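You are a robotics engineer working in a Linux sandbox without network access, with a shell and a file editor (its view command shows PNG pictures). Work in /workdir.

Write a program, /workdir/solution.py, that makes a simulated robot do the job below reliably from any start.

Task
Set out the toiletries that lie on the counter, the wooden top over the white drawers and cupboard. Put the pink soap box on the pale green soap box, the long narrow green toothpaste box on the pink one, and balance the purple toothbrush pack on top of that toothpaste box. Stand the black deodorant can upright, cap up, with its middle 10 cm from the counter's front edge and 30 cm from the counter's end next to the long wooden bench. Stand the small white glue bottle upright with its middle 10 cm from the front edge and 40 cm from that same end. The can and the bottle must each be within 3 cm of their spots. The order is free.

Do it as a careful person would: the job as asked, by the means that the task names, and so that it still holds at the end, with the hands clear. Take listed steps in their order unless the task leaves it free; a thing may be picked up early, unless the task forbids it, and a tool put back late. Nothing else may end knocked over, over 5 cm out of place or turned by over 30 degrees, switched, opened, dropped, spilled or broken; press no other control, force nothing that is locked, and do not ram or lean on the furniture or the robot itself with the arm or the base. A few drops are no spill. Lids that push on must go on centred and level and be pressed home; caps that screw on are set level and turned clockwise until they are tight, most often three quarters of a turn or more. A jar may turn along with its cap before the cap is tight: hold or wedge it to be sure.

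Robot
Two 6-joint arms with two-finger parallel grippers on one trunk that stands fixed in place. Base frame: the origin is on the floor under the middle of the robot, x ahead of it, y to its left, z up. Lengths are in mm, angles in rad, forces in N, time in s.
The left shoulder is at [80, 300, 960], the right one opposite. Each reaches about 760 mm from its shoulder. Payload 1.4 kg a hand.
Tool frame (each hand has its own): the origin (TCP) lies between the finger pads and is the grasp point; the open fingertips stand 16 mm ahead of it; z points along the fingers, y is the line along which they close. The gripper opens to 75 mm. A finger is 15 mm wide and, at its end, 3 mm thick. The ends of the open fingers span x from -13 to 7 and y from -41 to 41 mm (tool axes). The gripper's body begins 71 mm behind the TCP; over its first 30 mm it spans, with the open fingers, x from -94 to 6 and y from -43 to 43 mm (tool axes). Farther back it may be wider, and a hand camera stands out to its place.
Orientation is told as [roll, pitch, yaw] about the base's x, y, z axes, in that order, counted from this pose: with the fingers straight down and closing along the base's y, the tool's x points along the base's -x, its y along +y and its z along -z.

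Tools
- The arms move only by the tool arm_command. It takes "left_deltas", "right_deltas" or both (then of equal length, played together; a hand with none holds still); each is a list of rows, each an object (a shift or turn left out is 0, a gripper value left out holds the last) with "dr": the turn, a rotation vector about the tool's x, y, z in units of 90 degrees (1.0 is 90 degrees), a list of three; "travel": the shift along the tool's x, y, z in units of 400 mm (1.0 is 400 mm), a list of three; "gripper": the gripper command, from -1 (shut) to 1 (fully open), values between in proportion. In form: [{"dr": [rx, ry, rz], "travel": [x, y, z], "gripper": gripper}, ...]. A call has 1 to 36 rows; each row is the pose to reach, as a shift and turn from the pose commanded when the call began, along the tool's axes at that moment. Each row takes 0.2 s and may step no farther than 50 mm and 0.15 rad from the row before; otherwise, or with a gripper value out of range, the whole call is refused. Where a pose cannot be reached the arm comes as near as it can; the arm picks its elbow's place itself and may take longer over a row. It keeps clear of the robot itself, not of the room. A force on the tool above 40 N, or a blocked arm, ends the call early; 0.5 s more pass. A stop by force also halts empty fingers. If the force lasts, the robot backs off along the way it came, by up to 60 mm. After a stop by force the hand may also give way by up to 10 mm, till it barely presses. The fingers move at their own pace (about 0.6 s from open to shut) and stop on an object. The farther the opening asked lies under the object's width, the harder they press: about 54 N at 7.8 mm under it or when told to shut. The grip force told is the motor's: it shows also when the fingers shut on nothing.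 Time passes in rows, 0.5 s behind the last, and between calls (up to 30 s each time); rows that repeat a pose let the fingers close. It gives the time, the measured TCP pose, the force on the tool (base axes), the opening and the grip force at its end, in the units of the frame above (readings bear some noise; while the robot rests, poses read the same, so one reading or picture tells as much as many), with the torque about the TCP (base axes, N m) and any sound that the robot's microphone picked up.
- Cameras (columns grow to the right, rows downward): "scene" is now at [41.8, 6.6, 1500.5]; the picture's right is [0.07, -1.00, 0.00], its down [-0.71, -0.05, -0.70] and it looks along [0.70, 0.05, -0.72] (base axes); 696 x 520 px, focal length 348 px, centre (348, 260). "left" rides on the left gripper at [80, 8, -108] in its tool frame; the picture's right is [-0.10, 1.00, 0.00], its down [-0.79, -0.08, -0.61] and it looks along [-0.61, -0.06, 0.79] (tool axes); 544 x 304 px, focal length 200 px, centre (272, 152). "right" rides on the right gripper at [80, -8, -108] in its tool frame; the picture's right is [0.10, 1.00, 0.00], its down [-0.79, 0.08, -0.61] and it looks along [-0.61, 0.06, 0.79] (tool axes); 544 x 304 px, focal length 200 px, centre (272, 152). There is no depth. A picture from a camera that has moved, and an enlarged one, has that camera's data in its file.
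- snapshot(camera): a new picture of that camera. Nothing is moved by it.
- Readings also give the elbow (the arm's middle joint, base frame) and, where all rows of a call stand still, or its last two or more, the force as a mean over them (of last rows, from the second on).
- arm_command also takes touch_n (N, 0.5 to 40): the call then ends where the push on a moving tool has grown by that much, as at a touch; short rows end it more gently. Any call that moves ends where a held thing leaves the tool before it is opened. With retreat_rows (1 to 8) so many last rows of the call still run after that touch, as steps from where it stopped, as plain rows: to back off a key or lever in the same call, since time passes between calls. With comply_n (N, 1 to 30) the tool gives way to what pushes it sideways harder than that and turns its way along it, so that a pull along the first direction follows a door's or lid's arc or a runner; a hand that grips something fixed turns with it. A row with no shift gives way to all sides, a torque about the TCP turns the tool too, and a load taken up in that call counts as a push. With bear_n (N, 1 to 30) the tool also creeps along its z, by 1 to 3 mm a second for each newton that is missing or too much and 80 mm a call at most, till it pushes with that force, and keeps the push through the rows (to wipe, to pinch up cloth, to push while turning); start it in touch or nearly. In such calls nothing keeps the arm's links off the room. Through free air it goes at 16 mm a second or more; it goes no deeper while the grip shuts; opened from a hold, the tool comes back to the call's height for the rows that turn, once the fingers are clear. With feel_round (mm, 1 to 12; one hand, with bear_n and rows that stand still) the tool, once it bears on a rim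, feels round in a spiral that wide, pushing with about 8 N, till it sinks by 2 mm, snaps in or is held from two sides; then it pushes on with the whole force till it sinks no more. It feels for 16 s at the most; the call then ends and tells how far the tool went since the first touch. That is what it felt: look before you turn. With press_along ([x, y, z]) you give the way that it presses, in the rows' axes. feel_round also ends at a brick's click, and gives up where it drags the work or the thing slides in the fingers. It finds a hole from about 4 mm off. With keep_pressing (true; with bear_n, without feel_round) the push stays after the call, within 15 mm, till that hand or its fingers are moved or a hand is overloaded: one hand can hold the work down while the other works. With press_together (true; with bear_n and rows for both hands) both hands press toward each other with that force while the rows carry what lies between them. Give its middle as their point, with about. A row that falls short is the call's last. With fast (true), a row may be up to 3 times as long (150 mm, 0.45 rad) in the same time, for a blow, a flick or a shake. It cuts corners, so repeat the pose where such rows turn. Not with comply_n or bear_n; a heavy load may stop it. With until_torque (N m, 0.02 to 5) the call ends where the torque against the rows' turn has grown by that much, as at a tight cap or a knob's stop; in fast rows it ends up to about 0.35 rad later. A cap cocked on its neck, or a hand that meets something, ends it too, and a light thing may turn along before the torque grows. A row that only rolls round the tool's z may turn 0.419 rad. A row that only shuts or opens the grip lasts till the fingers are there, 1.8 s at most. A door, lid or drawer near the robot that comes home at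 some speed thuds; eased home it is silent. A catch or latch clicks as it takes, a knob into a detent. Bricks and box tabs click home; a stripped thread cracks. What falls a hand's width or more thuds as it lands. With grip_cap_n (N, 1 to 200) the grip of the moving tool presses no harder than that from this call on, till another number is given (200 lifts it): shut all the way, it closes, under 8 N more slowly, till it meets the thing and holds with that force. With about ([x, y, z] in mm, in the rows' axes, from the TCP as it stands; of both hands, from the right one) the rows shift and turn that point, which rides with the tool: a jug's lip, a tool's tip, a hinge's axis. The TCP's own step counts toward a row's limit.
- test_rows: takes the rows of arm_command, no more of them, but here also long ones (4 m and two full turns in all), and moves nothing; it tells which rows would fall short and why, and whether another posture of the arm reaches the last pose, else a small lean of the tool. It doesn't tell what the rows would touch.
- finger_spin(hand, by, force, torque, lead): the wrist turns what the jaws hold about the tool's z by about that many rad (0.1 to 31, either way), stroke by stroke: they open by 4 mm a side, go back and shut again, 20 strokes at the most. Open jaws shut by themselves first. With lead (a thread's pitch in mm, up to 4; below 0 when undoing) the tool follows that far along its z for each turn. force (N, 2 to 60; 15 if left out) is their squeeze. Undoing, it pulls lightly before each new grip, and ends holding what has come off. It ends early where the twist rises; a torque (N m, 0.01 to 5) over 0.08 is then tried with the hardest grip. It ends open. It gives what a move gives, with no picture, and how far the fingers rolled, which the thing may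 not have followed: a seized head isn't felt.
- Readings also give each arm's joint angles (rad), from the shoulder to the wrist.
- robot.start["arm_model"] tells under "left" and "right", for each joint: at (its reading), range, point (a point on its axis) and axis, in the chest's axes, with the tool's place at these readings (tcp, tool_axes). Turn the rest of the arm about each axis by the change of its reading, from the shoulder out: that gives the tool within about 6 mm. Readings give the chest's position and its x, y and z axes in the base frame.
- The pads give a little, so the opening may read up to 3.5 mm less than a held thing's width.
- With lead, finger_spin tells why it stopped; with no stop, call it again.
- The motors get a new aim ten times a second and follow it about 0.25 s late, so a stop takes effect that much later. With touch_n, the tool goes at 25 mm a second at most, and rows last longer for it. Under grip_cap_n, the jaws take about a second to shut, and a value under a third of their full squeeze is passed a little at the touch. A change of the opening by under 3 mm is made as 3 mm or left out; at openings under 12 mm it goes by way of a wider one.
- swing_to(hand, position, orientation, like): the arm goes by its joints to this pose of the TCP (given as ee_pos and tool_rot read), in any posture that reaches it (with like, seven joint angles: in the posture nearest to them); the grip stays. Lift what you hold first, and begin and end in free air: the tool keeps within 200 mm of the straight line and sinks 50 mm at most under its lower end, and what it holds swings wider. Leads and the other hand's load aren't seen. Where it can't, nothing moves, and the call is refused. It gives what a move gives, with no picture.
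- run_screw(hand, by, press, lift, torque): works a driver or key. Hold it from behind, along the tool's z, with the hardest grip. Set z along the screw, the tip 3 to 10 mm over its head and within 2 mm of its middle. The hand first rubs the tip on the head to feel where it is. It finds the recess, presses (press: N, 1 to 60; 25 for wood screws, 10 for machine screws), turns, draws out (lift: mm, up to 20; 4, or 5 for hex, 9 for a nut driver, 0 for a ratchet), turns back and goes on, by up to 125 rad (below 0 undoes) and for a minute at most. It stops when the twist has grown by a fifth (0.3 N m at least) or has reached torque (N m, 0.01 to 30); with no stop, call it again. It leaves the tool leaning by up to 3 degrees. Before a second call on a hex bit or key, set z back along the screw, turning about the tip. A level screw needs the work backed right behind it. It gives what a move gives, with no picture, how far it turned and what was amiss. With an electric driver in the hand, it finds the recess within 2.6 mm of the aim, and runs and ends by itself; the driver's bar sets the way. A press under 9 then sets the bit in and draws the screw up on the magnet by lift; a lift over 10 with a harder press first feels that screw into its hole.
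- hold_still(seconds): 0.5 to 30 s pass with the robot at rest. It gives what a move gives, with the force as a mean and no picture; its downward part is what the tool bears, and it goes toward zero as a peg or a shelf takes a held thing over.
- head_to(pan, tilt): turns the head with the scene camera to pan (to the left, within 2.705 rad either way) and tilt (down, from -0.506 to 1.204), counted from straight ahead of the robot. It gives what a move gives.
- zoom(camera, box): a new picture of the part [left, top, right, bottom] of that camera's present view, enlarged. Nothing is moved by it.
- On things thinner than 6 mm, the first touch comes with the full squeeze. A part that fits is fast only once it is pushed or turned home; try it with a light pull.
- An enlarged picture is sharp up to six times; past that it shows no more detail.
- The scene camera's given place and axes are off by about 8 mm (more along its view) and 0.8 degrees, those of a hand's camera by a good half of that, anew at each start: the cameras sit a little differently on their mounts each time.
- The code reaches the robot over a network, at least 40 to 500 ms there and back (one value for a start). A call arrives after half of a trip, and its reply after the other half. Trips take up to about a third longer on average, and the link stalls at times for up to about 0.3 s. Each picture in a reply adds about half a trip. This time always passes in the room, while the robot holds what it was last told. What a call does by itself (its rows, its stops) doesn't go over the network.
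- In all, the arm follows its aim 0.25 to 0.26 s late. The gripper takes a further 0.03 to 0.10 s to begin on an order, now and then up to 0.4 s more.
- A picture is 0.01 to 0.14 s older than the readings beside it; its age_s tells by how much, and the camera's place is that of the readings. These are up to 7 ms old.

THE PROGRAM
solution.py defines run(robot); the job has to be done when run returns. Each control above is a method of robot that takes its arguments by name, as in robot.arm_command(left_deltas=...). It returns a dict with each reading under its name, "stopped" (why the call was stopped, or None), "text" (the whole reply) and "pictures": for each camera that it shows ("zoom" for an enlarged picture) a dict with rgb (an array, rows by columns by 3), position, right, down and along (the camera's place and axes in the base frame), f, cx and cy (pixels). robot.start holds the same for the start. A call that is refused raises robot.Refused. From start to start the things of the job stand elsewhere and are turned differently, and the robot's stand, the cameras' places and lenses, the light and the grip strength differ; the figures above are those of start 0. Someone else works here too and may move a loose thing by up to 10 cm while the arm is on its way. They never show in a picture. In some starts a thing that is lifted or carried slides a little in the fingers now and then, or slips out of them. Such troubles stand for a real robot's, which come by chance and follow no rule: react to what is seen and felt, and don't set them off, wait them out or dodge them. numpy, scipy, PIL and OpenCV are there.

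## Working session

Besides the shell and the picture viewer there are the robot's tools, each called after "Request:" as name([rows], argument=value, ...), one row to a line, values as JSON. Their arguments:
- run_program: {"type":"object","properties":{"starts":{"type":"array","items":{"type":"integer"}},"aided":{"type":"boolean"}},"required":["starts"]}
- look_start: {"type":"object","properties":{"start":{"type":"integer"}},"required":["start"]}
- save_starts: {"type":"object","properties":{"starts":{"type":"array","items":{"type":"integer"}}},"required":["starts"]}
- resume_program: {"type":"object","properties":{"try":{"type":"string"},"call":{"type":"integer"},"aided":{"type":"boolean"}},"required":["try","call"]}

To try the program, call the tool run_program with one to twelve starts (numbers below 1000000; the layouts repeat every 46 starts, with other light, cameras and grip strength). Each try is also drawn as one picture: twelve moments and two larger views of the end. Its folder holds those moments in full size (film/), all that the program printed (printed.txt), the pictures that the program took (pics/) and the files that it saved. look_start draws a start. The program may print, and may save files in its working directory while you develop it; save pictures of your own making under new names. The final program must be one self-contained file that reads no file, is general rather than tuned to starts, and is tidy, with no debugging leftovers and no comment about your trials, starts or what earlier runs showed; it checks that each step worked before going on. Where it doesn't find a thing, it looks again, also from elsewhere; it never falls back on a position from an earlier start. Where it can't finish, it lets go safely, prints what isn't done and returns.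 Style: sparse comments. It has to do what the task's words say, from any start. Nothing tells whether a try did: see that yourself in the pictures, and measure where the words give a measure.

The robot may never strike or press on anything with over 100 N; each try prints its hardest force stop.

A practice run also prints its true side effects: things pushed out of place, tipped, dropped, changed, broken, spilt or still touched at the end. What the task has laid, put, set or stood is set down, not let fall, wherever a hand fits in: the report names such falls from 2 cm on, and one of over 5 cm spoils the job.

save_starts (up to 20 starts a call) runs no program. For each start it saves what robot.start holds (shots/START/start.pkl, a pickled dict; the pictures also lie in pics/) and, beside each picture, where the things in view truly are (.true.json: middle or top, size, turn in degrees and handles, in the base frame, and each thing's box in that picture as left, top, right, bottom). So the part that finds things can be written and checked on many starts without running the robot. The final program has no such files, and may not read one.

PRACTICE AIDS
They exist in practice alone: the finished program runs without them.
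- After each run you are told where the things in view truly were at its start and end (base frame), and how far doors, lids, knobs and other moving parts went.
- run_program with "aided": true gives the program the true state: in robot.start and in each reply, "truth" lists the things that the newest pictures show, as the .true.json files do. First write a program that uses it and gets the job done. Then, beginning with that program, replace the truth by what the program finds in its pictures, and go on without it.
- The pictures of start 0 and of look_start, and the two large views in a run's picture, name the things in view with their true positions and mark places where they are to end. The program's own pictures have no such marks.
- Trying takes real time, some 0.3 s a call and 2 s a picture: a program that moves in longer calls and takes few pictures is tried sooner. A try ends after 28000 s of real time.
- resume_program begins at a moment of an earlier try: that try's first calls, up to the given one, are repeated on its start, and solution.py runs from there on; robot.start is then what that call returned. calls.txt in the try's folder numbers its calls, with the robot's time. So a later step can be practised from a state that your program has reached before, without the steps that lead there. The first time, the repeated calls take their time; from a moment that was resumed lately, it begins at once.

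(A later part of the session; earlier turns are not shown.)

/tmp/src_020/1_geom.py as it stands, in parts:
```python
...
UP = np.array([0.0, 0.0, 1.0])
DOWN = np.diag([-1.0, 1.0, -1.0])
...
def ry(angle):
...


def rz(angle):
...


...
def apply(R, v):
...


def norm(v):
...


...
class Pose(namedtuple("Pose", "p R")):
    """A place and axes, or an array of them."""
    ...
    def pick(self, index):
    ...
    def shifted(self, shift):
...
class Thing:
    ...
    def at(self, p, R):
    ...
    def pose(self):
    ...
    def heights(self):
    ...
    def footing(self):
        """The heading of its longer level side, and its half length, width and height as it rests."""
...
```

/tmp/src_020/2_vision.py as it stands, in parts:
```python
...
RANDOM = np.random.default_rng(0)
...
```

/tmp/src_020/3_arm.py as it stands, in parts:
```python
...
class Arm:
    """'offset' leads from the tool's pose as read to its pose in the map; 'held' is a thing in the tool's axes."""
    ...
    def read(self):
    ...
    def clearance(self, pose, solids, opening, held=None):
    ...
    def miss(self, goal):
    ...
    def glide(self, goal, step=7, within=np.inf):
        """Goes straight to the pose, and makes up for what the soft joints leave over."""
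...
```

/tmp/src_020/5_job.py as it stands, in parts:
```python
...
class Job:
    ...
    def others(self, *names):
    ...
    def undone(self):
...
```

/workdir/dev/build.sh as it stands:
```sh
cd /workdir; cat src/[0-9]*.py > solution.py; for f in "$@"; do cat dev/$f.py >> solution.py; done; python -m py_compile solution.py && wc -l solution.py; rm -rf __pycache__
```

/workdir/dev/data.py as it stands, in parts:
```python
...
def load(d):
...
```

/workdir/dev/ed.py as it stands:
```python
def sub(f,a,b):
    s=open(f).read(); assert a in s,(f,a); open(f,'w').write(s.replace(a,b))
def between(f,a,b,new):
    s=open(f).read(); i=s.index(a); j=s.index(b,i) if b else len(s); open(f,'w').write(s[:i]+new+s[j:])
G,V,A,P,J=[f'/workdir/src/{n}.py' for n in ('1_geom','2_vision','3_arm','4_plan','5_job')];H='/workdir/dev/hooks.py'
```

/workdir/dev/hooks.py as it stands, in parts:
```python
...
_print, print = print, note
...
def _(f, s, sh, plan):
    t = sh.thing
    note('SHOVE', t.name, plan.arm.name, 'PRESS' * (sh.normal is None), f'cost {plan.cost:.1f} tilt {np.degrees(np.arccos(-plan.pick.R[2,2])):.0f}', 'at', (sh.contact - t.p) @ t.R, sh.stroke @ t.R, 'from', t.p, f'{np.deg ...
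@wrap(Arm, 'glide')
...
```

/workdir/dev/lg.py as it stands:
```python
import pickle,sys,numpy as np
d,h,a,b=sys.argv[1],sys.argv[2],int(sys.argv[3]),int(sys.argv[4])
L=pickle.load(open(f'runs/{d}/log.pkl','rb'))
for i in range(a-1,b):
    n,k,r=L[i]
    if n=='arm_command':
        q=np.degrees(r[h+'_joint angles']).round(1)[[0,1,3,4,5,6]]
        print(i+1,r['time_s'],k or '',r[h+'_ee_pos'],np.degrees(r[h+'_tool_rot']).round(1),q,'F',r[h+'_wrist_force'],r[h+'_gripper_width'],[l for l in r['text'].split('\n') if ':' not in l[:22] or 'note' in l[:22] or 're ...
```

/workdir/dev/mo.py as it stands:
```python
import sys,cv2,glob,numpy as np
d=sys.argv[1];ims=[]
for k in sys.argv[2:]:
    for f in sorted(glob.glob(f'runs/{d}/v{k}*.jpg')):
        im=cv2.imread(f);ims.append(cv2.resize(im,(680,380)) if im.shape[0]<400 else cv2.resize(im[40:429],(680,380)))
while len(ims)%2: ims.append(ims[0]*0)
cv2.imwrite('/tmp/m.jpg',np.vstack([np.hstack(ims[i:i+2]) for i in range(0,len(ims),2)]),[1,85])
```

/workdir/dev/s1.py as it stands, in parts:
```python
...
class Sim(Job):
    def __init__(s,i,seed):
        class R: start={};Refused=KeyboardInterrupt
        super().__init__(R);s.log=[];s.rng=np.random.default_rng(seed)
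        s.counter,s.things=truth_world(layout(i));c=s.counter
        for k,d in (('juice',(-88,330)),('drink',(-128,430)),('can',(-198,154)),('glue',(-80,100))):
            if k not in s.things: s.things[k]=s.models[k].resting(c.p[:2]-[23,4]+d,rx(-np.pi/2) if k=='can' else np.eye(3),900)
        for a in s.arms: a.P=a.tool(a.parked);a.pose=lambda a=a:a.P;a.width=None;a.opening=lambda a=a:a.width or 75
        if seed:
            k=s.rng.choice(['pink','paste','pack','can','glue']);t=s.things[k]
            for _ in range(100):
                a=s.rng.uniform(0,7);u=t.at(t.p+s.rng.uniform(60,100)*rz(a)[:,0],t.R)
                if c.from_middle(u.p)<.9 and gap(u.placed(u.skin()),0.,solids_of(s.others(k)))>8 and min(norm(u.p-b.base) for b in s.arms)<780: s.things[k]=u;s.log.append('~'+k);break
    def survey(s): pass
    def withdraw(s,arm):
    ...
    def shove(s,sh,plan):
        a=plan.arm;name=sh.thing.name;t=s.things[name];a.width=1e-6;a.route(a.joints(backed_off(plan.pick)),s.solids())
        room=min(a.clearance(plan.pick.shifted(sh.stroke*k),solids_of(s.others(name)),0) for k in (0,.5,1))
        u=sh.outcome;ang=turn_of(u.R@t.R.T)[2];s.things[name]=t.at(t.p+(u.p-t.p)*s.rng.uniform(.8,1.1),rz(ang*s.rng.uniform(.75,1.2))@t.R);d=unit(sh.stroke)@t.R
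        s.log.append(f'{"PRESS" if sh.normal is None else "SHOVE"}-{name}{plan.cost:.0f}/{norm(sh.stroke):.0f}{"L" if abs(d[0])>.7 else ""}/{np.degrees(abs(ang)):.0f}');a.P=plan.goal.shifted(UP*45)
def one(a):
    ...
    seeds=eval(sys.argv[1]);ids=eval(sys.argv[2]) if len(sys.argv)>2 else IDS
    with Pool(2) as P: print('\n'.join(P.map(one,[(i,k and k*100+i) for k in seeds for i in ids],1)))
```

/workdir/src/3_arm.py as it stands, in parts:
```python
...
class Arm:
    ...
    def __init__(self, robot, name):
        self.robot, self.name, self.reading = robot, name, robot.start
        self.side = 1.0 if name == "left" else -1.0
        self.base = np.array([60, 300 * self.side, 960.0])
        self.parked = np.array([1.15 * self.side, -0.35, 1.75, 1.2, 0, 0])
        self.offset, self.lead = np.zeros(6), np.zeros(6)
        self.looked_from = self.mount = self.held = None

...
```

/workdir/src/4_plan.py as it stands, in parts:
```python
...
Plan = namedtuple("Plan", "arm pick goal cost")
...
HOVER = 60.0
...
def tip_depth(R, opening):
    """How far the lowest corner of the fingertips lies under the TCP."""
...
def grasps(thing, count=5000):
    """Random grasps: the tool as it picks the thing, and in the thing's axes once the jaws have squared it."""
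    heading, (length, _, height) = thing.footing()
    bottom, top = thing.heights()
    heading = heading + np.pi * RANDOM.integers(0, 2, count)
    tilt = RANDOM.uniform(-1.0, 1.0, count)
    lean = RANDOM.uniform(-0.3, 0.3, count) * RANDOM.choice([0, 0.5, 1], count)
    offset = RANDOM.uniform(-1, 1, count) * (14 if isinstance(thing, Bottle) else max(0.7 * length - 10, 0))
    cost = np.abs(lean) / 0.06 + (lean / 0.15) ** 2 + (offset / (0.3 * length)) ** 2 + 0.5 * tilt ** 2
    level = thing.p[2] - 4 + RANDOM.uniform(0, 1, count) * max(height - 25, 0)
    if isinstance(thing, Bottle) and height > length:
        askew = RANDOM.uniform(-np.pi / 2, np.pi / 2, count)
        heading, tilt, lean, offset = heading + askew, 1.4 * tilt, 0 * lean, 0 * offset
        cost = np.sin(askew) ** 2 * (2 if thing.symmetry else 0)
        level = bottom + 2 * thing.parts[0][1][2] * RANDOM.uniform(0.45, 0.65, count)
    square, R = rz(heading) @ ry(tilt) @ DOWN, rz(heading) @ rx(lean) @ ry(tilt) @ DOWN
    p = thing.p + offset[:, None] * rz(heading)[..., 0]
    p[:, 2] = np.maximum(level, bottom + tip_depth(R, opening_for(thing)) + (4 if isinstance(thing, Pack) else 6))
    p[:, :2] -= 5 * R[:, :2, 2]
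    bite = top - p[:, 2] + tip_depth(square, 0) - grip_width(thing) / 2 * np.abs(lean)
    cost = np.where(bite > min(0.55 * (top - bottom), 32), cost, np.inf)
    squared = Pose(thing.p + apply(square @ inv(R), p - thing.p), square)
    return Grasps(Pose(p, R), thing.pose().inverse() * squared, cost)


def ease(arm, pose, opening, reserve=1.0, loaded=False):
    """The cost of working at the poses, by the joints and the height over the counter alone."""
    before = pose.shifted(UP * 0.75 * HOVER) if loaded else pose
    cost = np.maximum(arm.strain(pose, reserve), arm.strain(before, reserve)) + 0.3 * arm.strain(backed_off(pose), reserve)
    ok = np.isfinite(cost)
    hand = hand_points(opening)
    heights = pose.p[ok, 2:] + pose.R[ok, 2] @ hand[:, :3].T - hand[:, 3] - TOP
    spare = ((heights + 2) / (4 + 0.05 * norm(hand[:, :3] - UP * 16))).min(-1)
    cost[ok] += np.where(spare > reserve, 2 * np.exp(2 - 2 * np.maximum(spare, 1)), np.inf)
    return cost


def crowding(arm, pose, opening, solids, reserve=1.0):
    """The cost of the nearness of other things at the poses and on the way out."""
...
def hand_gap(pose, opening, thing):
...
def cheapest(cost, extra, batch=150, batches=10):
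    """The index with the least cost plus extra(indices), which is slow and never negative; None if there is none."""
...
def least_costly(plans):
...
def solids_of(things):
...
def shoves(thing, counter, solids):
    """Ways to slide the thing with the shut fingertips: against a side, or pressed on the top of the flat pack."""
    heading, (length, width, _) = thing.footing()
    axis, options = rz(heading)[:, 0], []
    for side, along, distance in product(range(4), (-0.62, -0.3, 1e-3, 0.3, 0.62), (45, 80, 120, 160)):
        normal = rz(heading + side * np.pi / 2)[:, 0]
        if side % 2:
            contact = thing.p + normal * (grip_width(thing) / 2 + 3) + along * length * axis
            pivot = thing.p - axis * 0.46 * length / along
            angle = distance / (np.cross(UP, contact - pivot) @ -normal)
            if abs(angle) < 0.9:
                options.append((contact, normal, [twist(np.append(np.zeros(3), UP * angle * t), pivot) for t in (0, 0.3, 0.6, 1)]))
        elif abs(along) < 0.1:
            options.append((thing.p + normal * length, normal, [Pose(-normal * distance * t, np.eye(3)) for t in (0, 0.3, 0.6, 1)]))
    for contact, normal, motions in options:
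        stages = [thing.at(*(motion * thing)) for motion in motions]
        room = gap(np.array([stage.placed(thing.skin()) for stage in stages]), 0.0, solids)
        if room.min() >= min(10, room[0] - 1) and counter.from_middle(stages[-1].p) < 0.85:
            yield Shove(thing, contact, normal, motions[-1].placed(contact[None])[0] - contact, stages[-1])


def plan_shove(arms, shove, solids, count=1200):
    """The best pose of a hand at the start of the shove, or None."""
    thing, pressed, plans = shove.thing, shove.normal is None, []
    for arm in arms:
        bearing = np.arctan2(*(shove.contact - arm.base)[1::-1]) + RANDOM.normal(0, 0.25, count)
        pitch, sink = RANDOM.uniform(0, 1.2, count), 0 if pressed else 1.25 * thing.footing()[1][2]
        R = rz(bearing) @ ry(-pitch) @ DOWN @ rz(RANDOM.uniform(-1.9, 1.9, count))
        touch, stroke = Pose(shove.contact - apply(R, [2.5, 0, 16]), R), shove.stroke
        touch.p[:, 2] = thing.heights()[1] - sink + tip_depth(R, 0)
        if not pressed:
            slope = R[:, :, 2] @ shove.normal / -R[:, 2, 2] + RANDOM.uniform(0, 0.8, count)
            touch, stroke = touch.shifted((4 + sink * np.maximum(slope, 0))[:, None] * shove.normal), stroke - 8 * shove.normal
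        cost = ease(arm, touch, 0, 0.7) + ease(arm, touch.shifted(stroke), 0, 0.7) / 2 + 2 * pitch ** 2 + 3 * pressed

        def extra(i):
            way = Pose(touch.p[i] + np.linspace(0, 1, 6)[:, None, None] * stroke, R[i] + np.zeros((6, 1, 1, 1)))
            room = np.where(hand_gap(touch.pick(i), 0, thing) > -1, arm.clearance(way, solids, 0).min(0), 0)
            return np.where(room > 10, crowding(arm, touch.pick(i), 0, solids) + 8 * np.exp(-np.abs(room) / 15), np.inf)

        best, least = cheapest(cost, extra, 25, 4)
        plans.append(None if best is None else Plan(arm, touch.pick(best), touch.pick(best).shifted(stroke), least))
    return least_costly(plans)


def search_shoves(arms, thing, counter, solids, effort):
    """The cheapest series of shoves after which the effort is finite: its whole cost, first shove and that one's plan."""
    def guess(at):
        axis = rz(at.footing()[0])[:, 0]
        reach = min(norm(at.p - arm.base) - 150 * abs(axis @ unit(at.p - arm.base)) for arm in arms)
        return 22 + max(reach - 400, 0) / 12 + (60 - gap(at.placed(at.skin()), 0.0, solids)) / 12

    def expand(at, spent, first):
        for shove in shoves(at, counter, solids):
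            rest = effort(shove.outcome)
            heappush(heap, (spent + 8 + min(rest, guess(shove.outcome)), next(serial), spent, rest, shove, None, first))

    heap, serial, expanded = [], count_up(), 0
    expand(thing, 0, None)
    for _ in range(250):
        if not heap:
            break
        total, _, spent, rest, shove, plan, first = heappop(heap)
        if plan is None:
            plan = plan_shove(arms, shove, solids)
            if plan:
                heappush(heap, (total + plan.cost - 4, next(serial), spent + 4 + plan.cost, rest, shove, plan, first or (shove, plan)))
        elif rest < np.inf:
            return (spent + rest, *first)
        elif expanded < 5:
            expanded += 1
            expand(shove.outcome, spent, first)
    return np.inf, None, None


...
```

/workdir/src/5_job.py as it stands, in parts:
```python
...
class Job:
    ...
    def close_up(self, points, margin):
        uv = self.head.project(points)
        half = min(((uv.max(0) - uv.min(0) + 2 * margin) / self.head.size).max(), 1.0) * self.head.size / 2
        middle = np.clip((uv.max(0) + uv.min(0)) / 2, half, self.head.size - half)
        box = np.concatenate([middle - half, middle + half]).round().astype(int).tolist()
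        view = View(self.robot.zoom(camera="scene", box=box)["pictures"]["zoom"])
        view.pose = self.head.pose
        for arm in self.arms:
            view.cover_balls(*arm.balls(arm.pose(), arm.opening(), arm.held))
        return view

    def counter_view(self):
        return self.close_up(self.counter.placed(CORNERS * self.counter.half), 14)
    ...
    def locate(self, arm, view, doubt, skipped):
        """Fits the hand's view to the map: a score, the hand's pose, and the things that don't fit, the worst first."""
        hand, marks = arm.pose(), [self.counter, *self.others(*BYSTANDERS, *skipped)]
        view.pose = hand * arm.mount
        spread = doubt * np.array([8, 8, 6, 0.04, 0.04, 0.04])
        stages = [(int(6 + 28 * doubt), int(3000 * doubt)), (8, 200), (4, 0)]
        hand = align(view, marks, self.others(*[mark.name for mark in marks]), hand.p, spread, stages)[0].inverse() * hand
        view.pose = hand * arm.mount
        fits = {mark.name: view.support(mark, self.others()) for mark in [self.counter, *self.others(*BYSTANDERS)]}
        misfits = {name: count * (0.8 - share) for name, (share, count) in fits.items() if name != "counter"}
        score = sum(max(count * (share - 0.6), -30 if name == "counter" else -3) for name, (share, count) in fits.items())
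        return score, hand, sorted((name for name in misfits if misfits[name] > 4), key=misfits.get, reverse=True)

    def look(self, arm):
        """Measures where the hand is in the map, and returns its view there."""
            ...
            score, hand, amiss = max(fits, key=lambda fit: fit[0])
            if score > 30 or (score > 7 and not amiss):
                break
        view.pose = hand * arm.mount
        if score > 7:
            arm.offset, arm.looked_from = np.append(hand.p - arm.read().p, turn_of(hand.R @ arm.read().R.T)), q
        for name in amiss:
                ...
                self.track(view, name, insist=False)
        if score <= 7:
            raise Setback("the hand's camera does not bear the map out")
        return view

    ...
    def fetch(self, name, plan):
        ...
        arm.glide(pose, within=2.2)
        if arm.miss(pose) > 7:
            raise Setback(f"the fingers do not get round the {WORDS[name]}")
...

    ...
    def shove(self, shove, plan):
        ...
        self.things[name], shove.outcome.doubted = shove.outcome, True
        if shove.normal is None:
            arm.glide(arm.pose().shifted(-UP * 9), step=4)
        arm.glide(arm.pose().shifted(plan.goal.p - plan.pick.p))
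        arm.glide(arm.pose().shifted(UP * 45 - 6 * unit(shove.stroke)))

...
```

View /workdir/shots/4/pics/000_scene.png

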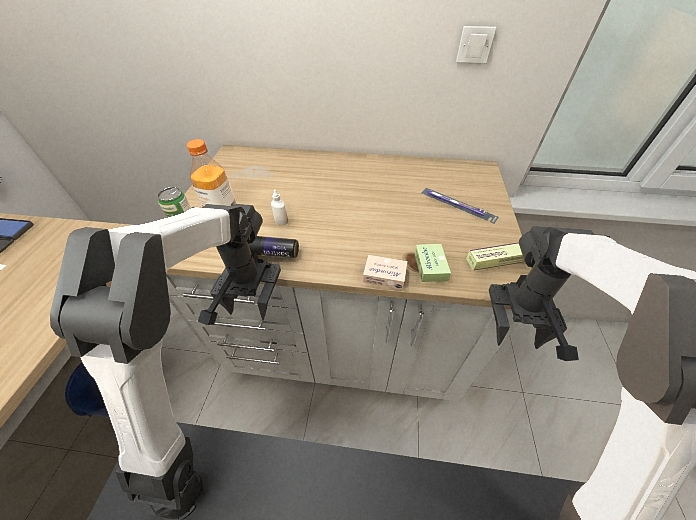

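```bash
cd /workdir && grep -E "SHOVE|FETCH|survey|Trying" runs/017_start4/printed.txt | sed -E 's/survey.*(pack:[0-9.]*(\[[^]]*\])?).*/survey \1/' | cut -c1-200; python - <<'E'
exec(open('/workdir/dev/load.py').read())
class R: start={}
a=Arm(R,'right')
for roll in (0,.4,.8,1.2,1.57,1.9):
  out=[]
  for res in (0.7,0.3,0.05):
    n=60000
    pitch=RANDOM.uniform(0.6,1.4,n);d=RANDOM.uniform(680,800,n);b=RANDOM.normal(0,.15,n)
    Rr=rz(b)@ry(-pitch)@DOWN@rz(roll+0*pitch)
    tip=np.stack([60+d,-300+0*d,0*d],1)
    P=Pose(tip-apply(Rr,[2.5,0,16]),Rr);P.p[:,2]=905.6+tip_depth(Rr,0)
    c=ease(a,P,0,res);ok=np.isfinite(c);i=np.flatnonzero(ok)[d[ok].argmax()]
    out.append((round(d[i]),round(np.degrees(pitch[i])),round(np.degrees(b[i]))))
  print(roll,out)
E
```

```text
[20] survey pack:0.86[ 836.5 -235.6  907.5]
[20] SHOVE can left  cost 1.3 tilt 29 at [  0.  -27.5  19.2] [ 0.  45.9  1.8] from [584.1 266.  924.5] 89 to [547.2 259.5 924.5] 111
[34] survey pack:0.86
[34] FETCH can left cost 7.2 tilt 26 lean -10 q [ 13  46  60  68  25 -79] [-3.5  0.8 10.9]
Trying again: the deodorant can cannot be reached that way
[42] survey pack:0.86
[42] FETCH can left cost 8.9 tilt 25 lean -11 q [ 11  44  60  68  24 -82] [-4.7  0.9  1.8]
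[65] survey pack:0.86
[65] FETCH glue left cost 8.2 tilt 57 lean 0 q [ -7  58  39  36 -33 -29] [-3.8  1.9 -6.9]
Trying again: the left arm fell short
[89] survey pack:0.86
[89] FETCH glue left cost 1.1 tilt 53 lean 0 q [-14  49  54  29 -24 -23] [-4.   0.4 -9.9]
[116] survey pack:0.86
[116] SHOVE paste right  cost 1.4 tilt 36 at [-45.3 -23.    0. ] [13.9 78.7  0. ] from [ 618.9 -305.   917. ] 108 to [ 576.7 -300.9  917. ] 61
[129] survey pack:0.86
[129] SHOVE pack right PRESS cost 9.7 tilt 64 at [-82.6  -0.    0. ] [-140.4   76.7    0. ] from [ 836.6 -235.8  907.5] 59 to [ 698.  -315.8  907.5] 59
[143] survey pack:0.86[15.2 10.1  0. ]
[143] SHOVE pack right  cost 3.6 tilt 40 at [-35.4 -13.    0. ] [ 2. 45.  0.] from [ 713.3 -305.6  907.5] 56 to [ 684.5 -281.5  907.5] 44
[160] survey pack:0.86[ 5.1 -6.   0. ]
[160] FETCH pink right cost 6.7 tilt 37 lean -5 q [ 26  47  51  52 -26 -52] [-7.4  0.4 11.2]
Trying again: the pink soap box is no longer where it was
[172] survey pack:0.86
[172] SHOVE pink right  cost 2.7 tilt 44 at [-29.8 -35.    0. ] [-7.3 49.5  0. ] from [611.5  -7.3 915.5] 78 to [591.    5.3 915.5] 39
[191] survey pack:0.85
[191] FETCH pink right cost 5.6 tilt 40 lean 0 q [ 28  52  47  42 -19 -23] [-7.4 -0.   7.3]
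[224] survey pack:0.85
[224] FETCH paste right cost 6.0 tilt 43 lean 0 q [ -7  40  65  64 -44 -77] [-1.   0.   5.5]
[251] survey pack:0.85
[251] FETCH pack right cost 7.0 tilt 49 lean 0 q [ -6  56  43  43 -38 -39] [-24.7  -0.   12.3]
Trying again: the grip on the toothbrush pack is wrong
[271] survey pack:0.85
[271] FETCH pack right cost 7.9 tilt 49 lean 0 q [ -8  54  46  44 -38 -43] [-46.1   0.   12.3]
[298] survey pack:0.91[-0.1  3.   0. ]Traceback (most recent call last):
  File "<stdin>", line 12, in <module>
ValueError: attempt to get argmax of an empty sequence
```

```bash
cd /workdir && python dev/lg.py 017_start4 right 130 140 | cut -c1-150; python dev/lg.py 019_start110 right 145 152 | cut -c1-150;  python dev/lg.py 019_start110 right 208 215 | cut -c1-150; python dev/lg.py 019_start111 right 83 92 | cut -c1-150; python - <<'E'
exec(open('/workdir/dev/load.py').read())
class R: start={}
a=Arm(R,'right')
for roll in (0,.4,.8,1.2,1.57,1.9):
  out=[]
  for res in (0.7,0.3,0.05):
    n=60000
    pitch=RANDOM.uniform(0.6,1.4,n);d=RANDOM.uniform(680,800,n);b=RANDOM.normal(0,.15,n)
    Rr=rz(b)@ry(-pitch)@DOWN@rz(roll+0*pitch)
    tip=np.stack([60+d,-300+0*d,0*d],1)
    P=Pose(tip-apply(Rr,[2.5,0,16]),Rr);P.p[:,2]=905.6+tip_depth(Rr,0)
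    c=ease(a,P,0,res);ok=np.isfinite(c)
    if ok.any():
      i=np.flatnonzero(ok)[d[ok].argmax()]
      out.append((round(d[i]),round(np.degrees(pitch[i])),round(np.degrees(b[i]))))
  print(roll,out)
E
```

```text
130 245.7 {'grip_cap_n': 15} [158.9, -535.5, 1064.7] [ -0.8 -31.  -65.6] [-67.1 -19.5 103.7  64.8  90.   -1.2] F [2.9, -1.0, 2.9] 0.0 ["right joints a
131 252.5  [722.6, -290.0, 977.6] [ 66.    0.1 -72.5] [-8.3 50.3 65.   1.1 66.5 78.9] F [-3.1, 0.7, 1.5] 0.0 ["right joints allow a turn about the too
133 255.0  [751.5, -296.5, 948.2] [ 66.6  -1.  -72.8] [-8.4 60.3 53.4  1.8 67.  78.4] F [-14.8, 2.3, 0.6] 0.0 ["right joints allow a turn about the to
134 255.9  [750.9, -296.5, 948.5] [ 66.4  -1.2 -72.5] [-8.5 60.3 53.3  2.3 66.8 77.9] F [6.2, -1.0, 1.3] 0.0 ["right joints allow a turn about the too
135 256.9  [750.1, -297.7, 946.6] [ 66.2  -1.1 -72.5] [-8.6 60.3 53.5  2.3 66.8 77.9] F [3.9, -0.4, 0.3] 0.0 ["right joints allow a turn about the too
137 258.8  [774.8, -290.8, 932.6] [ 66.2  -0.9 -72.6] [-7.5 70.5 36.8  8.5 67.7 78.6] F [-17.3, 0.9, 0.6] 0.0 ["right joints allow a turn about the to
138 260.2  [775.5, -290.7, 921.5] [ 66.   -0.8 -72.6] [-7.5 71.7 36.7  7.7 67.7 78.6] F [7.8, -1.6, 0.8] 0.0 ["right joints allow a turn about the too
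139 265.5  [643.1, -371.1, 918.5] [ 67.4  -1.2 -71.7] [-19.5  42.9  93.3 -18.7  56.   72.4] F [6.5, -0.4, -0.4] 0.0 ["right joints allow a turn about 
140 267.7  [642.2, -368.5, 948.8] [ 65.2   0.2 -72.1] [-19.1  39.2  90.1  -9.3  56.8  72.6] F [0.3, 0.9, -2.5] 0.0 ["right joints allow a turn about t
145 245.1  [680.8, -327.3, 972.1] [-29.1 -41.8  43.4] [ -1.4  46.4  53.7  30.6  86.3 -31.7] F [-4.8, 0.7, 0.2] 0.0 ["right joints allow a turn about t
146 246.1  [681.3, -329.7, 970.1] [-29.  -41.3  43.1] [ -1.5  47.   52.8  31.4  86.6 -31.9] F [-8.6, 1.0, -1.9] 0.0 ["right joints allow a turn about 
148 248.1  [696.1, -333.1, 945.2] [-28.9 -41.4  43.2] [ -1.9  51.8  50.   29.5  86.  -32.2] F [-11.6, 1.3, -1.9] 0.0 ["right joints allow a turn about
149 249.4  [701.5, -333.7, 945.6] [-30.5 -42.6  44.3] [ -1.9  51.8  50.9  26.8  86.  -32.2] F [3.0, 0.8, 2.9] 0.0 ["right joints allow a turn about th
150 252.6  [627.3, -375.8, 937.6] [-29.5 -41.8  43.7] [ -7.4  33.8  82.8  14.3  81.8 -35.9] F [7.1, -0.1, 0.4] 0.0 ["right joints allow a turn about t
151 255.6  [562.8, -415.4, 944.3] [-30.1 -42.3  44.2] [-14.1  21.1 100.4   9.6  76.5 -40.4] F [5.5, -0.9, 0.1] 0.0 ["right joints allow a turn about t
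152 257.8  [565.9, -413.3, 986.8] [-30.  -42.1  44.3] [-13.7  19.6  92.5  19.2  76.9 -40.3] F [2.4, -1.5, -1.7] 0.0 ["right joints allow a turn about 
209 374.1  [686.5, -335.2, 968.8] [-34.9 -40.7  57.9] [ -3.5  45.4  57.8  26.2  78.7 -42.8] F [-9.1, 1.3, -2.5] 0.0 ["right joints allow a turn about 
211 375.9  [704.9, -336.6, 946.6] [-34.8 -41.   58. ] [ -3.7  51.3  52.5  25.5  78.2 -42.8] F [-8.7, 0.7, -1.6] 0.0 ["right joints allow a turn about 
212 377.3  [710.3, -337.0, 945.5] [-36.9 -41.8  59.4] [ -3.7  51.4  53.7  22.4  78.2 -42.8] F [2.9, 0.1, 2.4] 0.0 ["right joints allow a turn about th
213 380.5  [641.6, -379.3, 943.0] [-37.2 -41.9  60. ] [ -9.4  34.6  83.   10.6  73.4 -46.6] F [11.5, -0.7, 0.8] 0.0 ["right joints allow a turn about 
214 383.5  [568.0, -417.7, 941.8] [-35.5 -41.5  58.6] [-16.3  22.  101.2   7.9  68.4 -51.1] F [7.2, -1.0, 0.6] 0.0 ["right joints allow a turn about t
215 385.6  [571.7, -415.5, 984.0] [-35.4 -41.4  58.7] [-15.9  20.3  93.5  17.3  68.6 -51. ] F [-1.3, 0.1, -3.5] 0.0 ["right joints allow a turn about 
83 146.8  [598.2, -171.9, 950.6] [ 23.7 -15.6 -47.2] [ 9.5 46.6 49.6 55.6 89.1 53.6] F [-2.6, -0.8, -0.3] 0.0 ["right joints allow a turn about the to
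85 149.1  [614.3, -163.7, 928.9] [ 24.4 -15.6 -47.2] [ 9.9 51.4 46.2 53.7 89.  54. ] F [-9.6, -0.8, -1.9] 0.0 ["right joints allow a turn about the to
86 150.2  [615.8, -165.9, 926.8] [ 24.5 -15.9 -47.1] [ 9.7 51.4 46.7 52.9 88.9 53.6] F [3.4, 1.0, 1.8] 0.0 ["right joints allow a turn about the tool'
87 151.3  [615.4, -164.0, 927.0] [ 24.5 -15.8 -47.2] [ 9.9 51.4 46.7 53.  89.  53.9] F [-2.6, -1.2, 1.3] 0.0 ["right joints allow a turn about the too
88 152.8  [619.3, -164.6, 925.4] [ 25.8 -16.7 -47.6] [ 9.8 50.5 49.3 49.7 89.  53.8] F [7.5, -0.6, 3.4] 0.0 ["right joints allow a turn about the tool
89 156.2  [577.4, -91.0, 923.2] [ 25.4 -16.3 -47.2] [19.  43.9 61.3 45.1 93.4 61.6] F [11.9, 3.6, 2.0] 0.0 ["right joints allow a turn about the tool'
90 159.3  [537.0, -26.4, 925.0] [ 25.4 -16.9 -47.4] [28.1 40.8 66.1 44.  98.5 69.5] F [-1.5, -1.1, -1.6] 0.0 ["right joints allow a turn about the too
91 161.6  [537.5, -32.0, 967.3] [ 25.1 -16.8 -47.6] [27.6 40.8 56.4 54.  98.4 69.3] F [-4.3, -1.5, -2.0] 0.0 ["right joints allow a turn about the too
92 165.1  [507.5, -325.5, 1040.2] [ 19.  -24.1 -56. ] [-5.3 19.5 71.2 59.4 95.3 45.2] F [4.8, -0.1, 0.9] 0.0 ["right joints allow a turn about the too
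0 [(689, 53, 2), (695, 54, 2)]
0.4 [(692, 54, -13), (701, 55, -5), (708, 57, -11)]
0.8 [(725, 60, -9), (735, 62, -10), (740, 63, -5)]
1.2 [(755, 66, -13), (763, 68, -8), (769, 69, -13)]
1.57 [(759, 63, -12), (766, 65, -7), (771, 68, -13)]
1.9 [(726, 50, -7), (737, 52, -7), (744, 54, -7)]
```

```bash
cd /workdir && grep -nE "look|Trying|held" runs/019_start2/notes.txt | sed -n 1,26p | cut -c1-170; python dev/mo.py 019_start2 042_look 049_look; grep -B12 -A3 "do not get round" runs/019_start113/notes.txt | cut -c1-170
```

```text
4:[24] look l d [-7.1 -5.   0.6  1.1  0.7 -2.4] counter:1.00/61 green:0.99/17 can:1.00/60 pink:0.92/35 glue:1.00/17
5:[27] look l d [-0.5 -2.5 -1.3  0.1 -0.  -0.1] counter:1.00/59 green:1.00/6 paste:1.00/2 can:1.00/61 pink:0.99/35 glue:1.00/8
6:[30] look l d [ 0.1  1.8  0.2 -0.   0.1  0.2] counter:1.00/59 green:1.00/8 paste:0.67/3 can:1.00/59 pink:0.95/35 glue:1.00/7
7:[33] look l d [ 0.2  0.6 -0.4 -0.2  0.2  0.1] counter:1.00/64 can:1.00/62 pink:0.83/3 glue:0.28/8
10:[36] held can moved [ 0.3  0.1 -0.9] [ 0.1 -0.2  0.2] [ 1. 43.] w 47.6
11:[39] held can moved [ 0.   0.2 -0.4] [-0.1 -0.1 -0.1] [ 1. 44.] w 47.6
12:[39] look l d [-4.4 -0.3  2.7  0.8 -0.8  1.1] counter:0.93/35
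13:[42] held can moved [-0.   0.  -0.1] [-0. -0.  0.] [ 1. 43.] w 47.6
14:[42] look l d [0. 0. 0. 0. 0. 0.] counter:0.79/32
15:[42] Trying again: the hand's camera does not bear the map out
17:[45] held can moved [ 0. -0.  0.] [-0.  0.  0.] [ 1. 44.] w 47.6
18:[45] look l d [ 0.5 -0.1 -0.4 -0.2  0.1 -0.1] counter:0.94/31
20:[49] held can moved [-0.   0.1 -0.1] [-0.  -0.1 -0. ] [ 1. 43.] w 47.6
21:[49] look l d [0. 0. 0. 0. 0. 0.] counter:0.77/31
22:[49] Trying again: the hand's camera does not bear the map out
24:[52] held can moved [ 0.   0.1 -0. ] [-0.  -0.  -0.1] [ 1. 43.] w 47.6
25:[52] look l d [-0. -0. -0. -0.  0. -0.] counter:0.96/32
26:[55] held can moved [ 0.  -0.1  0.1] [0.  0.1 0.1] [ 1. 43.] w 47.6
27:[55] look l d [0. 0. 0. 0. 0. 0.] counter:0.80/32
28:[55] Trying again: the hand's camera does not bear the map out
30:[58] held can moved [ 0.  -0.   0.1] [0.  0.1 0. ] [ 1. 44.] w 47.6
31:[58] look l d [-0.2 -0.6 -0.4 -0.4  0.   0.1] counter:0.96/26
32:[60] held can moved [ 0. -0. -0.] [-0. -0.  0.] [ 1. 44.] w 47.6
33:[60] look l d [ 1.   0.5  0.3  0.4 -0.  -0.1] counter:0.98/30
40:[75] look l d [ 3.2  5.3 -8.2  0.8  2.3  0.1] counter:0.90/44 can:1.00/62 glue:0.93/40
42:[79] look l d [ 1.  -0.7 -0.7  0.1 -0.  -0.1] counter:0.95/43 can:1.00/73 glue:0.94/41
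[116]   glide 60 x 1 left [2.8 0.1 4.5] F [-3.   1.7 -2.8]
[117] held paste moved [2.5 0.1 9. ] [ 0.6 -0.6 -0.2] [ 1. 77.] w 38.9
[119] held paste moved [-0.  -0.  -0.1] [ 0.1  0.  -0.1] [ 1. 78.] w 38.9
[119] look r d [-5.5 -1.8 -0.4 -0.6  2.6  0.2] counter:1.00/132 can:1.00/6 glue:0.97/41 pink:0.92/13 green:1.00/12 pack:1.00/13
[121] held paste moved [ 0. -0. -0.] [0. 0. 0.] [ 1. 78.] w 38.9
[121] look r d [ 0.5 -0.6 -0.1 -0.2  0.1 -0.1] counter:1.00/125 glue:0.96/33 pink:1.00/35 green:1.00/18 pack:1.00/13
[129] survey juice:0.60 paste:0.91[-2.4  1.2  0. ] can:0.93 drink:0.59 glue:0.87 pink:0.59 green:0.69 pack:0.92  
[129] FETCH pack right cost 6.5 tilt 48 lean 0 q [ 0 58 42 32 -7 -4] [-18.1   0.   12.4]
[133] look r d [-1.4  2.5  2.9 -1.8 -0.5 -1.1] counter:1.00/81 pack:1.00/35
[136]   glide 41 x 3 left [-0.7  0.3 -0.2] F [5.1 0.2 0.7]
[137] look r d [-0.2  1.4 -0.8  0.1 -0.1  0.1] counter:1.00/85 pack:1.00/45
[140]   glide 21 x 3 left [ 0.1 -0.   7.1] F [10.4 -0.5  1.1]
[140] Trying again: the fingers do not get round the toothbrush pack
[144] survey juice:0.59 paste:0.88 can:0.93 drink:0.59 glue:0.89 pink:0.58 green:0.72 pack:0.92  
[144] FETCH pack right cost 6.6 tilt 49 lean 0 q [ -2  54  50  28 -10  -4] [-30.6   0.   12.3]
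[148] look r d [ 0.3 -2.   0.8 -0.1 -0.2 -0.1] counter:1.00/79 pack:1.00/38
```

View /tmp/m.jpg

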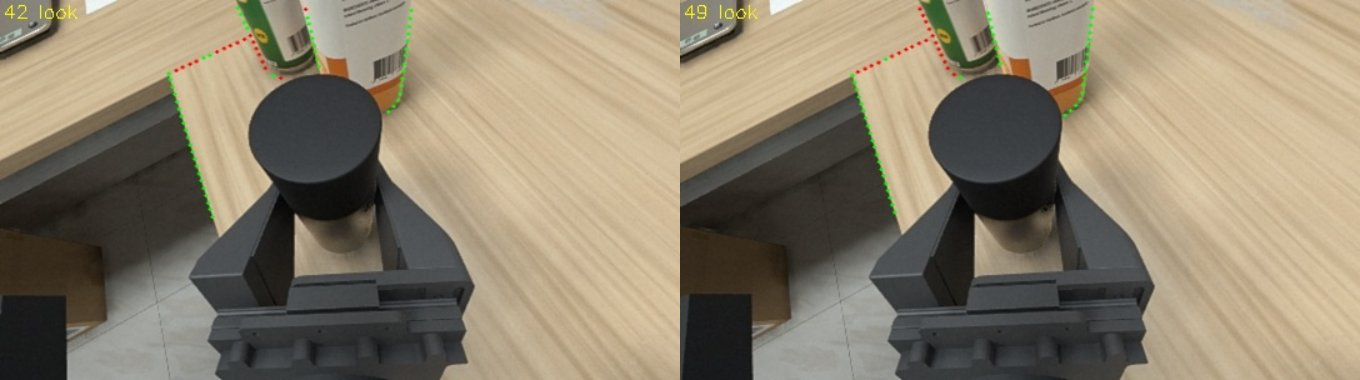

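```bash
cd /workdir && export OMP_NUM_THREADS=1 OPENBLAS_NUM_THREADS=1 && python - <<'E'
exec(open('/workdir/dev/ed.py').read())
sub(P,'"""Ways to slide the thing with the shut fingertips: against a side, or pressed on the top of the flat pack."""','"""Ways to slide the thing with the shut fingertips against one of its sides."""')
sub(P,"product(range(4), (-0.62, -0.3, 1e-3, 0.3, 0.62), (45, 80, 120, 160))","product(range(4), (-0.7, -0.55, -0.3, 1e-3, 0.3, 0.55, 0.7), (45, 80, 120, 160))")
between(P,"def plan_shove(","def search_shoves(",'''def plan_shove(arms, shove, solids, count=3000):
    """The best pose of a hand at the start of the shove, or None."""
    thing, stroke, plans = shove.thing, shove.stroke - 8 * shove.normal, []
    for arm in arms:
        bearing = np.arctan2(*(shove.contact - arm.base)[1::-1]) + RANDOM.normal(0, 0.25, count)
        pitch, shallow = RANDOM.uniform(0, 1.2, count), RANDOM.choice([0, 0, 0.25, 0.5], count)
        R = rz(bearing) @ ry(-pitch) @ DOWN @ rz(RANDOM.uniform(-1.9, 1.9, count))
        sink = (1.25 - shallow) * thing.footing()[1][2]
        slope = R[:, :, 2] @ shove.normal / -R[:, 2, 2] + RANDOM.uniform(0, 0.8, count)
        touch = Pose(shove.contact + (4 + sink * np.maximum(slope, 0))[:, None] * shove.normal - apply(R, [2.5, 0, 16]), R)
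        touch.p[:, 2] = thing.heights()[1] - sink + tip_depth(R, 0)
        cost = ease(arm, touch, 0, 0.5) + ease(arm, touch.shifted(stroke), 0, 0.5) / 2 + 2 * pitch ** 2 + 8 * shallow

        def extra(i):
            way = Pose(touch.p[i] + np.linspace(0, 1, 6)[:, None, None] * stroke, R[i] + np.zeros((6, 1, 1, 1)))
            room = np.where(hand_gap(touch.pick(i), 0, thing) > -1, arm.clearance(way, solids, 0).min(0), 0)
            return np.where(room > 10, crowding(arm, touch.pick(i), 0, solids) + 8 * np.exp(-np.abs(room) / 15), np.inf)

        best, least = cheapest(cost, extra, 25, 4)
        plans.append(None if best is None else Plan(arm, touch.pick(best), touch.pick(best).shifted(stroke), least))
    return least_costly(plans)


''')
sub(J,'''        if shove.normal is None:
            arm.glide(arm.pose().shifted(-UP * 9), step=4)
''','')
sub(J,"if arm.miss(pose) > 7:","if min(arm.miss(pose), arm.miss(pose.shifted(-UP * 5))) > 7:")
sub(J,"        return score, hand, sorted(","        return score - 2 * doubt, hand, sorted(")
sub(J,"if score > 30 or (score > 7 and not amiss):","if score > 28 or (score > 5 and not amiss):")
sub(J,"        if score > 7:\n","        if score > 0:\n")
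sub(J,"        if score <= 7:\n","        if score <= 0:\n")
sub(H,"'PRESS' * (sh.normal is None), ","")
sub('/workdir/dev/s1.py','''{"PRESS" if sh.normal is None else "SHOVE"}-{name}''','>{name}')
sub('/workdir/dev/s1.py','''        if seed:
''','''        if seed<0:
            k=s.things['pack'];s.things['pack']=k.at(k.p+[-seed//100*4,-20,0],k.R)
        elif seed:
''')
sub('/workdir/dev/s1.py',"default_rng(seed)","default_rng(abs(seed))")
sub('/workdir/dev/s1.py',"k and k*100+i","k and k*100+i*(k>0)")
E
time timeout 560 python dev/s1.py '[0,-1,-2,-3,-5]' '[4,18]'
```

```text
(4, 0) can:l13 glue:l7 >paste1/80/46 pink:r7a0 paste:r7a0 GIVEUP ['pack']  106s
(18, 0) can:l10 glue:l2 pink:r5a0 >paste1/80/46 paste:r5a0 >pack5/45/16 pack:r11t50o71a0  36s
(4, -100) can:l12 glue:l4 >paste1/80/46 pink:r7a0 paste:r5a0 GIVEUP ['pack']  92s
(18, -100) can:l10 glue:l1 pink:r5a0 paste:r9a0 >pack9/79/28 pack:r19t49o75 ASIDE pack:r6t49o4a0  24s
(4, -200) can:l12 glue:l4 >paste1/80/46 pink:r7a0 paste:r5a0 GIVEUP ['pack']  81s
(18, -200) can:l11 glue:l2 pink:r5a0 paste:r8a0 >pack5/79/29 pack:r11t49o57a0  32s
(4, -300) can:l13 glue:l7 >paste1/80/46 pink:r7a0 paste:r5a0 GIVEUP ['pack']  58s
(18, -300) can:l11 glue:l2 pink:r5a0 paste:r9a0 >pack12/79/29 pack:r10t48o56a0  12s
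(4, -500) >can1/46L/22 can:l2 glue:l9 >paste1/80/46 pink:r7a0 paste:r6a0 GIVEUP ['pack']  50s
(18, -500) can:l10 glue:l2 pink:r5a0 paste:r8a0 >pack6/79/28 pack:r14t48o56a0  11s
real	4m29.706s
user	8m14.626s
sys	0m0.568s
```

```bash
cd /workdir && export OMP_NUM_THREADS=1 OPENBLAS_NUM_THREADS=1 && cat > dev/y1.py <<'E'
exec(open('/workdir/dev/s1.py').read().split("def one")[0])
s=Sim(4,0);t=s.things['pack']
sol=solids_of(s.others('pack','paste'))
for sh in shoves(t,s.counter,sol):
    if norm(sh.stroke)>90: continue
    p=plan_shove(s.arms,sh,sol)
    print((sh.contact-t.p)@t.R,sh.stroke@t.R,round(norm(sh.contact-s.arms[1].base)),p and (round(p.cost,1),p.pick.p,np.degrees(np.arccos(-p.pick.R[2,2])).round()),sh.outcome.p)
E
python dev/y1.py | grep -v "^\[ *[0-9]"
```

```text
[-82.6  13.    0. ] [  2.7 -44.9   0. ] 721 (np.float64(6.7), array([ 760.2, -273.9,  915.9]), np.float64(65.0)) [ 852.  -220.5  907.5]
[-82.6  13.    0. ] [ 13.3 -78.3   0. ] 721 None [ 868.7 -223.   907.5]
[-64.9  13.    0. ] [  2.6 -44.9   0. ] 730 None [ 856.9 -222.6  907.5]
[-64.9  13.    0. ] [ 13.1 -78.4   0. ] 730 None [ 877.7 -226.   907.5]
[-35.4  13.    0. ] [  2. -45.   0.] 747 None [ 866.  -227.9  907.5]
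[-35.4  13.    0. ] [  9.9 -79.1   0. ] 747 None [ 894.4 -235.2  907.5]
[-118.    0.    0.] [45. -0.  0.] 713 (np.float64(3.8), array([ 755.6, -316.1,  917.9]), np.float64(58.0)) [ 855.2 -173.4  907.5]
[-118.    0.    0.] [80. -0.  0.] 713 (np.float64(6.6), array([ 754.7, -318.2,  917.6]), np.float64(68.0)) [ 873.2 -143.4  907.5]
[-82.6 -13.    0. ] [ 2.7 44.9  0. ] 743 (np.float64(6.8), array([ 801.9, -300.7,  916.8]), np.float64(66.0)) [ 815.1 -198.3  907.5]
[-82.6 -13.    0. ] [13.3 78.3  0. ] 743 (np.float64(11.5), array([ 797.8, -297. ,  920.4]), np.float64(61.0)) [ 805.  -184.7  907.5]
[-64.9 -13.    0. ] [ 2.6 44.9  0. ] 752 None [ 810.9 -195.   907.5]
[-64.9 -13.    0. ] [13.1 78.4  0. ] 752 None [ 798.2 -178.2  907.5]
[-35.4 -13.    0. ] [ 2. 45.  0.] 768 None [ 802.  -189.4  907.5]
[-35.4 -13.    0. ] [ 9.9 79.1  0. ] 768 None [ 782.2 -167.8  907.5]
```

```bash
cd /workdir && export OMP_NUM_THREADS=1 OPENBLAS_NUM_THREADS=1 && python - <<'E'
exec(open('/workdir/dev/ed.py').read())
sub(P,'''    tilt = RANDOM.uniform(-1.0, 1.0, count)
''','''    reaching = RANDOM.random(count) < (0.3 if isinstance(thing, Pack) else 0.1)
    tilt = np.where(reaching, RANDOM.uniform(-0.9, -0.75, count), RANDOM.uniform(-1, 1, count))
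''')
sub(P,"offset = RANDOM.uniform(-1, 1, count) * (14 if isinstance(thing, Bottle) else max(0.7 * length - 10, 0))",
"""offset = np.where(reaching, -RANDOM.power(3, count), RANDOM.uniform(-1, 1, count))
    offset *= 14 if isinstance(thing, Bottle) else 0.8 * length - 10""")
sub(P,'''    before = pose.shifted(UP * 0.75 * HOVER) if loaded else pose
''','''    before, reserve = pose.shifted(UP * 0.75 * HOVER) if loaded else pose, reserve * arm.caution
''')
sub(A,"self.offset, self.lead = np.zeros(6), np.zeros(6)","self.offset, self.lead, self.caution = np.zeros(6), np.zeros(6), 1.0")
sub(J,'''                for arm in self.arms:
                    self.withdraw(arm)
                self.survey()
                if not self.undone():''','''                for arm in self.arms:
                    self.withdraw(arm)
                    arm.caution = 0.6 ** self.tries["idle"]
                self.survey()
                if not self.undone():''')
sub(P,"(45, 80, 120, 160)):","(45, 80, 120, 160)):")
E
time timeout 560 python dev/s1.py '[0,-1,-2,-3,-5,-7]' '[4]'
```

```text
(4, 0) can:l12 glue:l5 >paste1/80/46 paste:r11 ASIDE pink:l11 ASIDE pink:r5a0 paste:r5a0 >pack10/79/29 >pack12/45/12 pack:r12t51o87a0  120s
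(4, -100) can:l12 glue:l5 >paste1/80/46 pink:r7a0 paste:r5a0 >pack11/79/29 >pack4/45/16 pack:r18t51o88 ASIDE pack:r6t48o13a0  77s
(4, -200) can:l12 glue:l4 >paste1/80/46 pink:r8a0 paste:r5a0 >pack11/45/16 >pack10/79/28 pack:r13t51o87a0  80s
(4, -300) can:l13 glue:l5 >paste1/80/46 pink:r7a0 paste:r5a0 GIVEUP ['pack']  74s
(4, -500) can:l12 glue:l6 >paste1/80/46 pink:r7a0 paste:r5a0 GIVEUP ['pack']  60s
(4, -700) >paste1/80/46 can:l15 glue:l5 pink:r7a0 paste:r6a0 GIVEUP ['pack']  62s
real	4m16.724s
user	7m46.333s
sys	0m0.411s
```

```bash
cd /workdir && sh dev/build.sh hooks
```

```text
1686 solution.py
```

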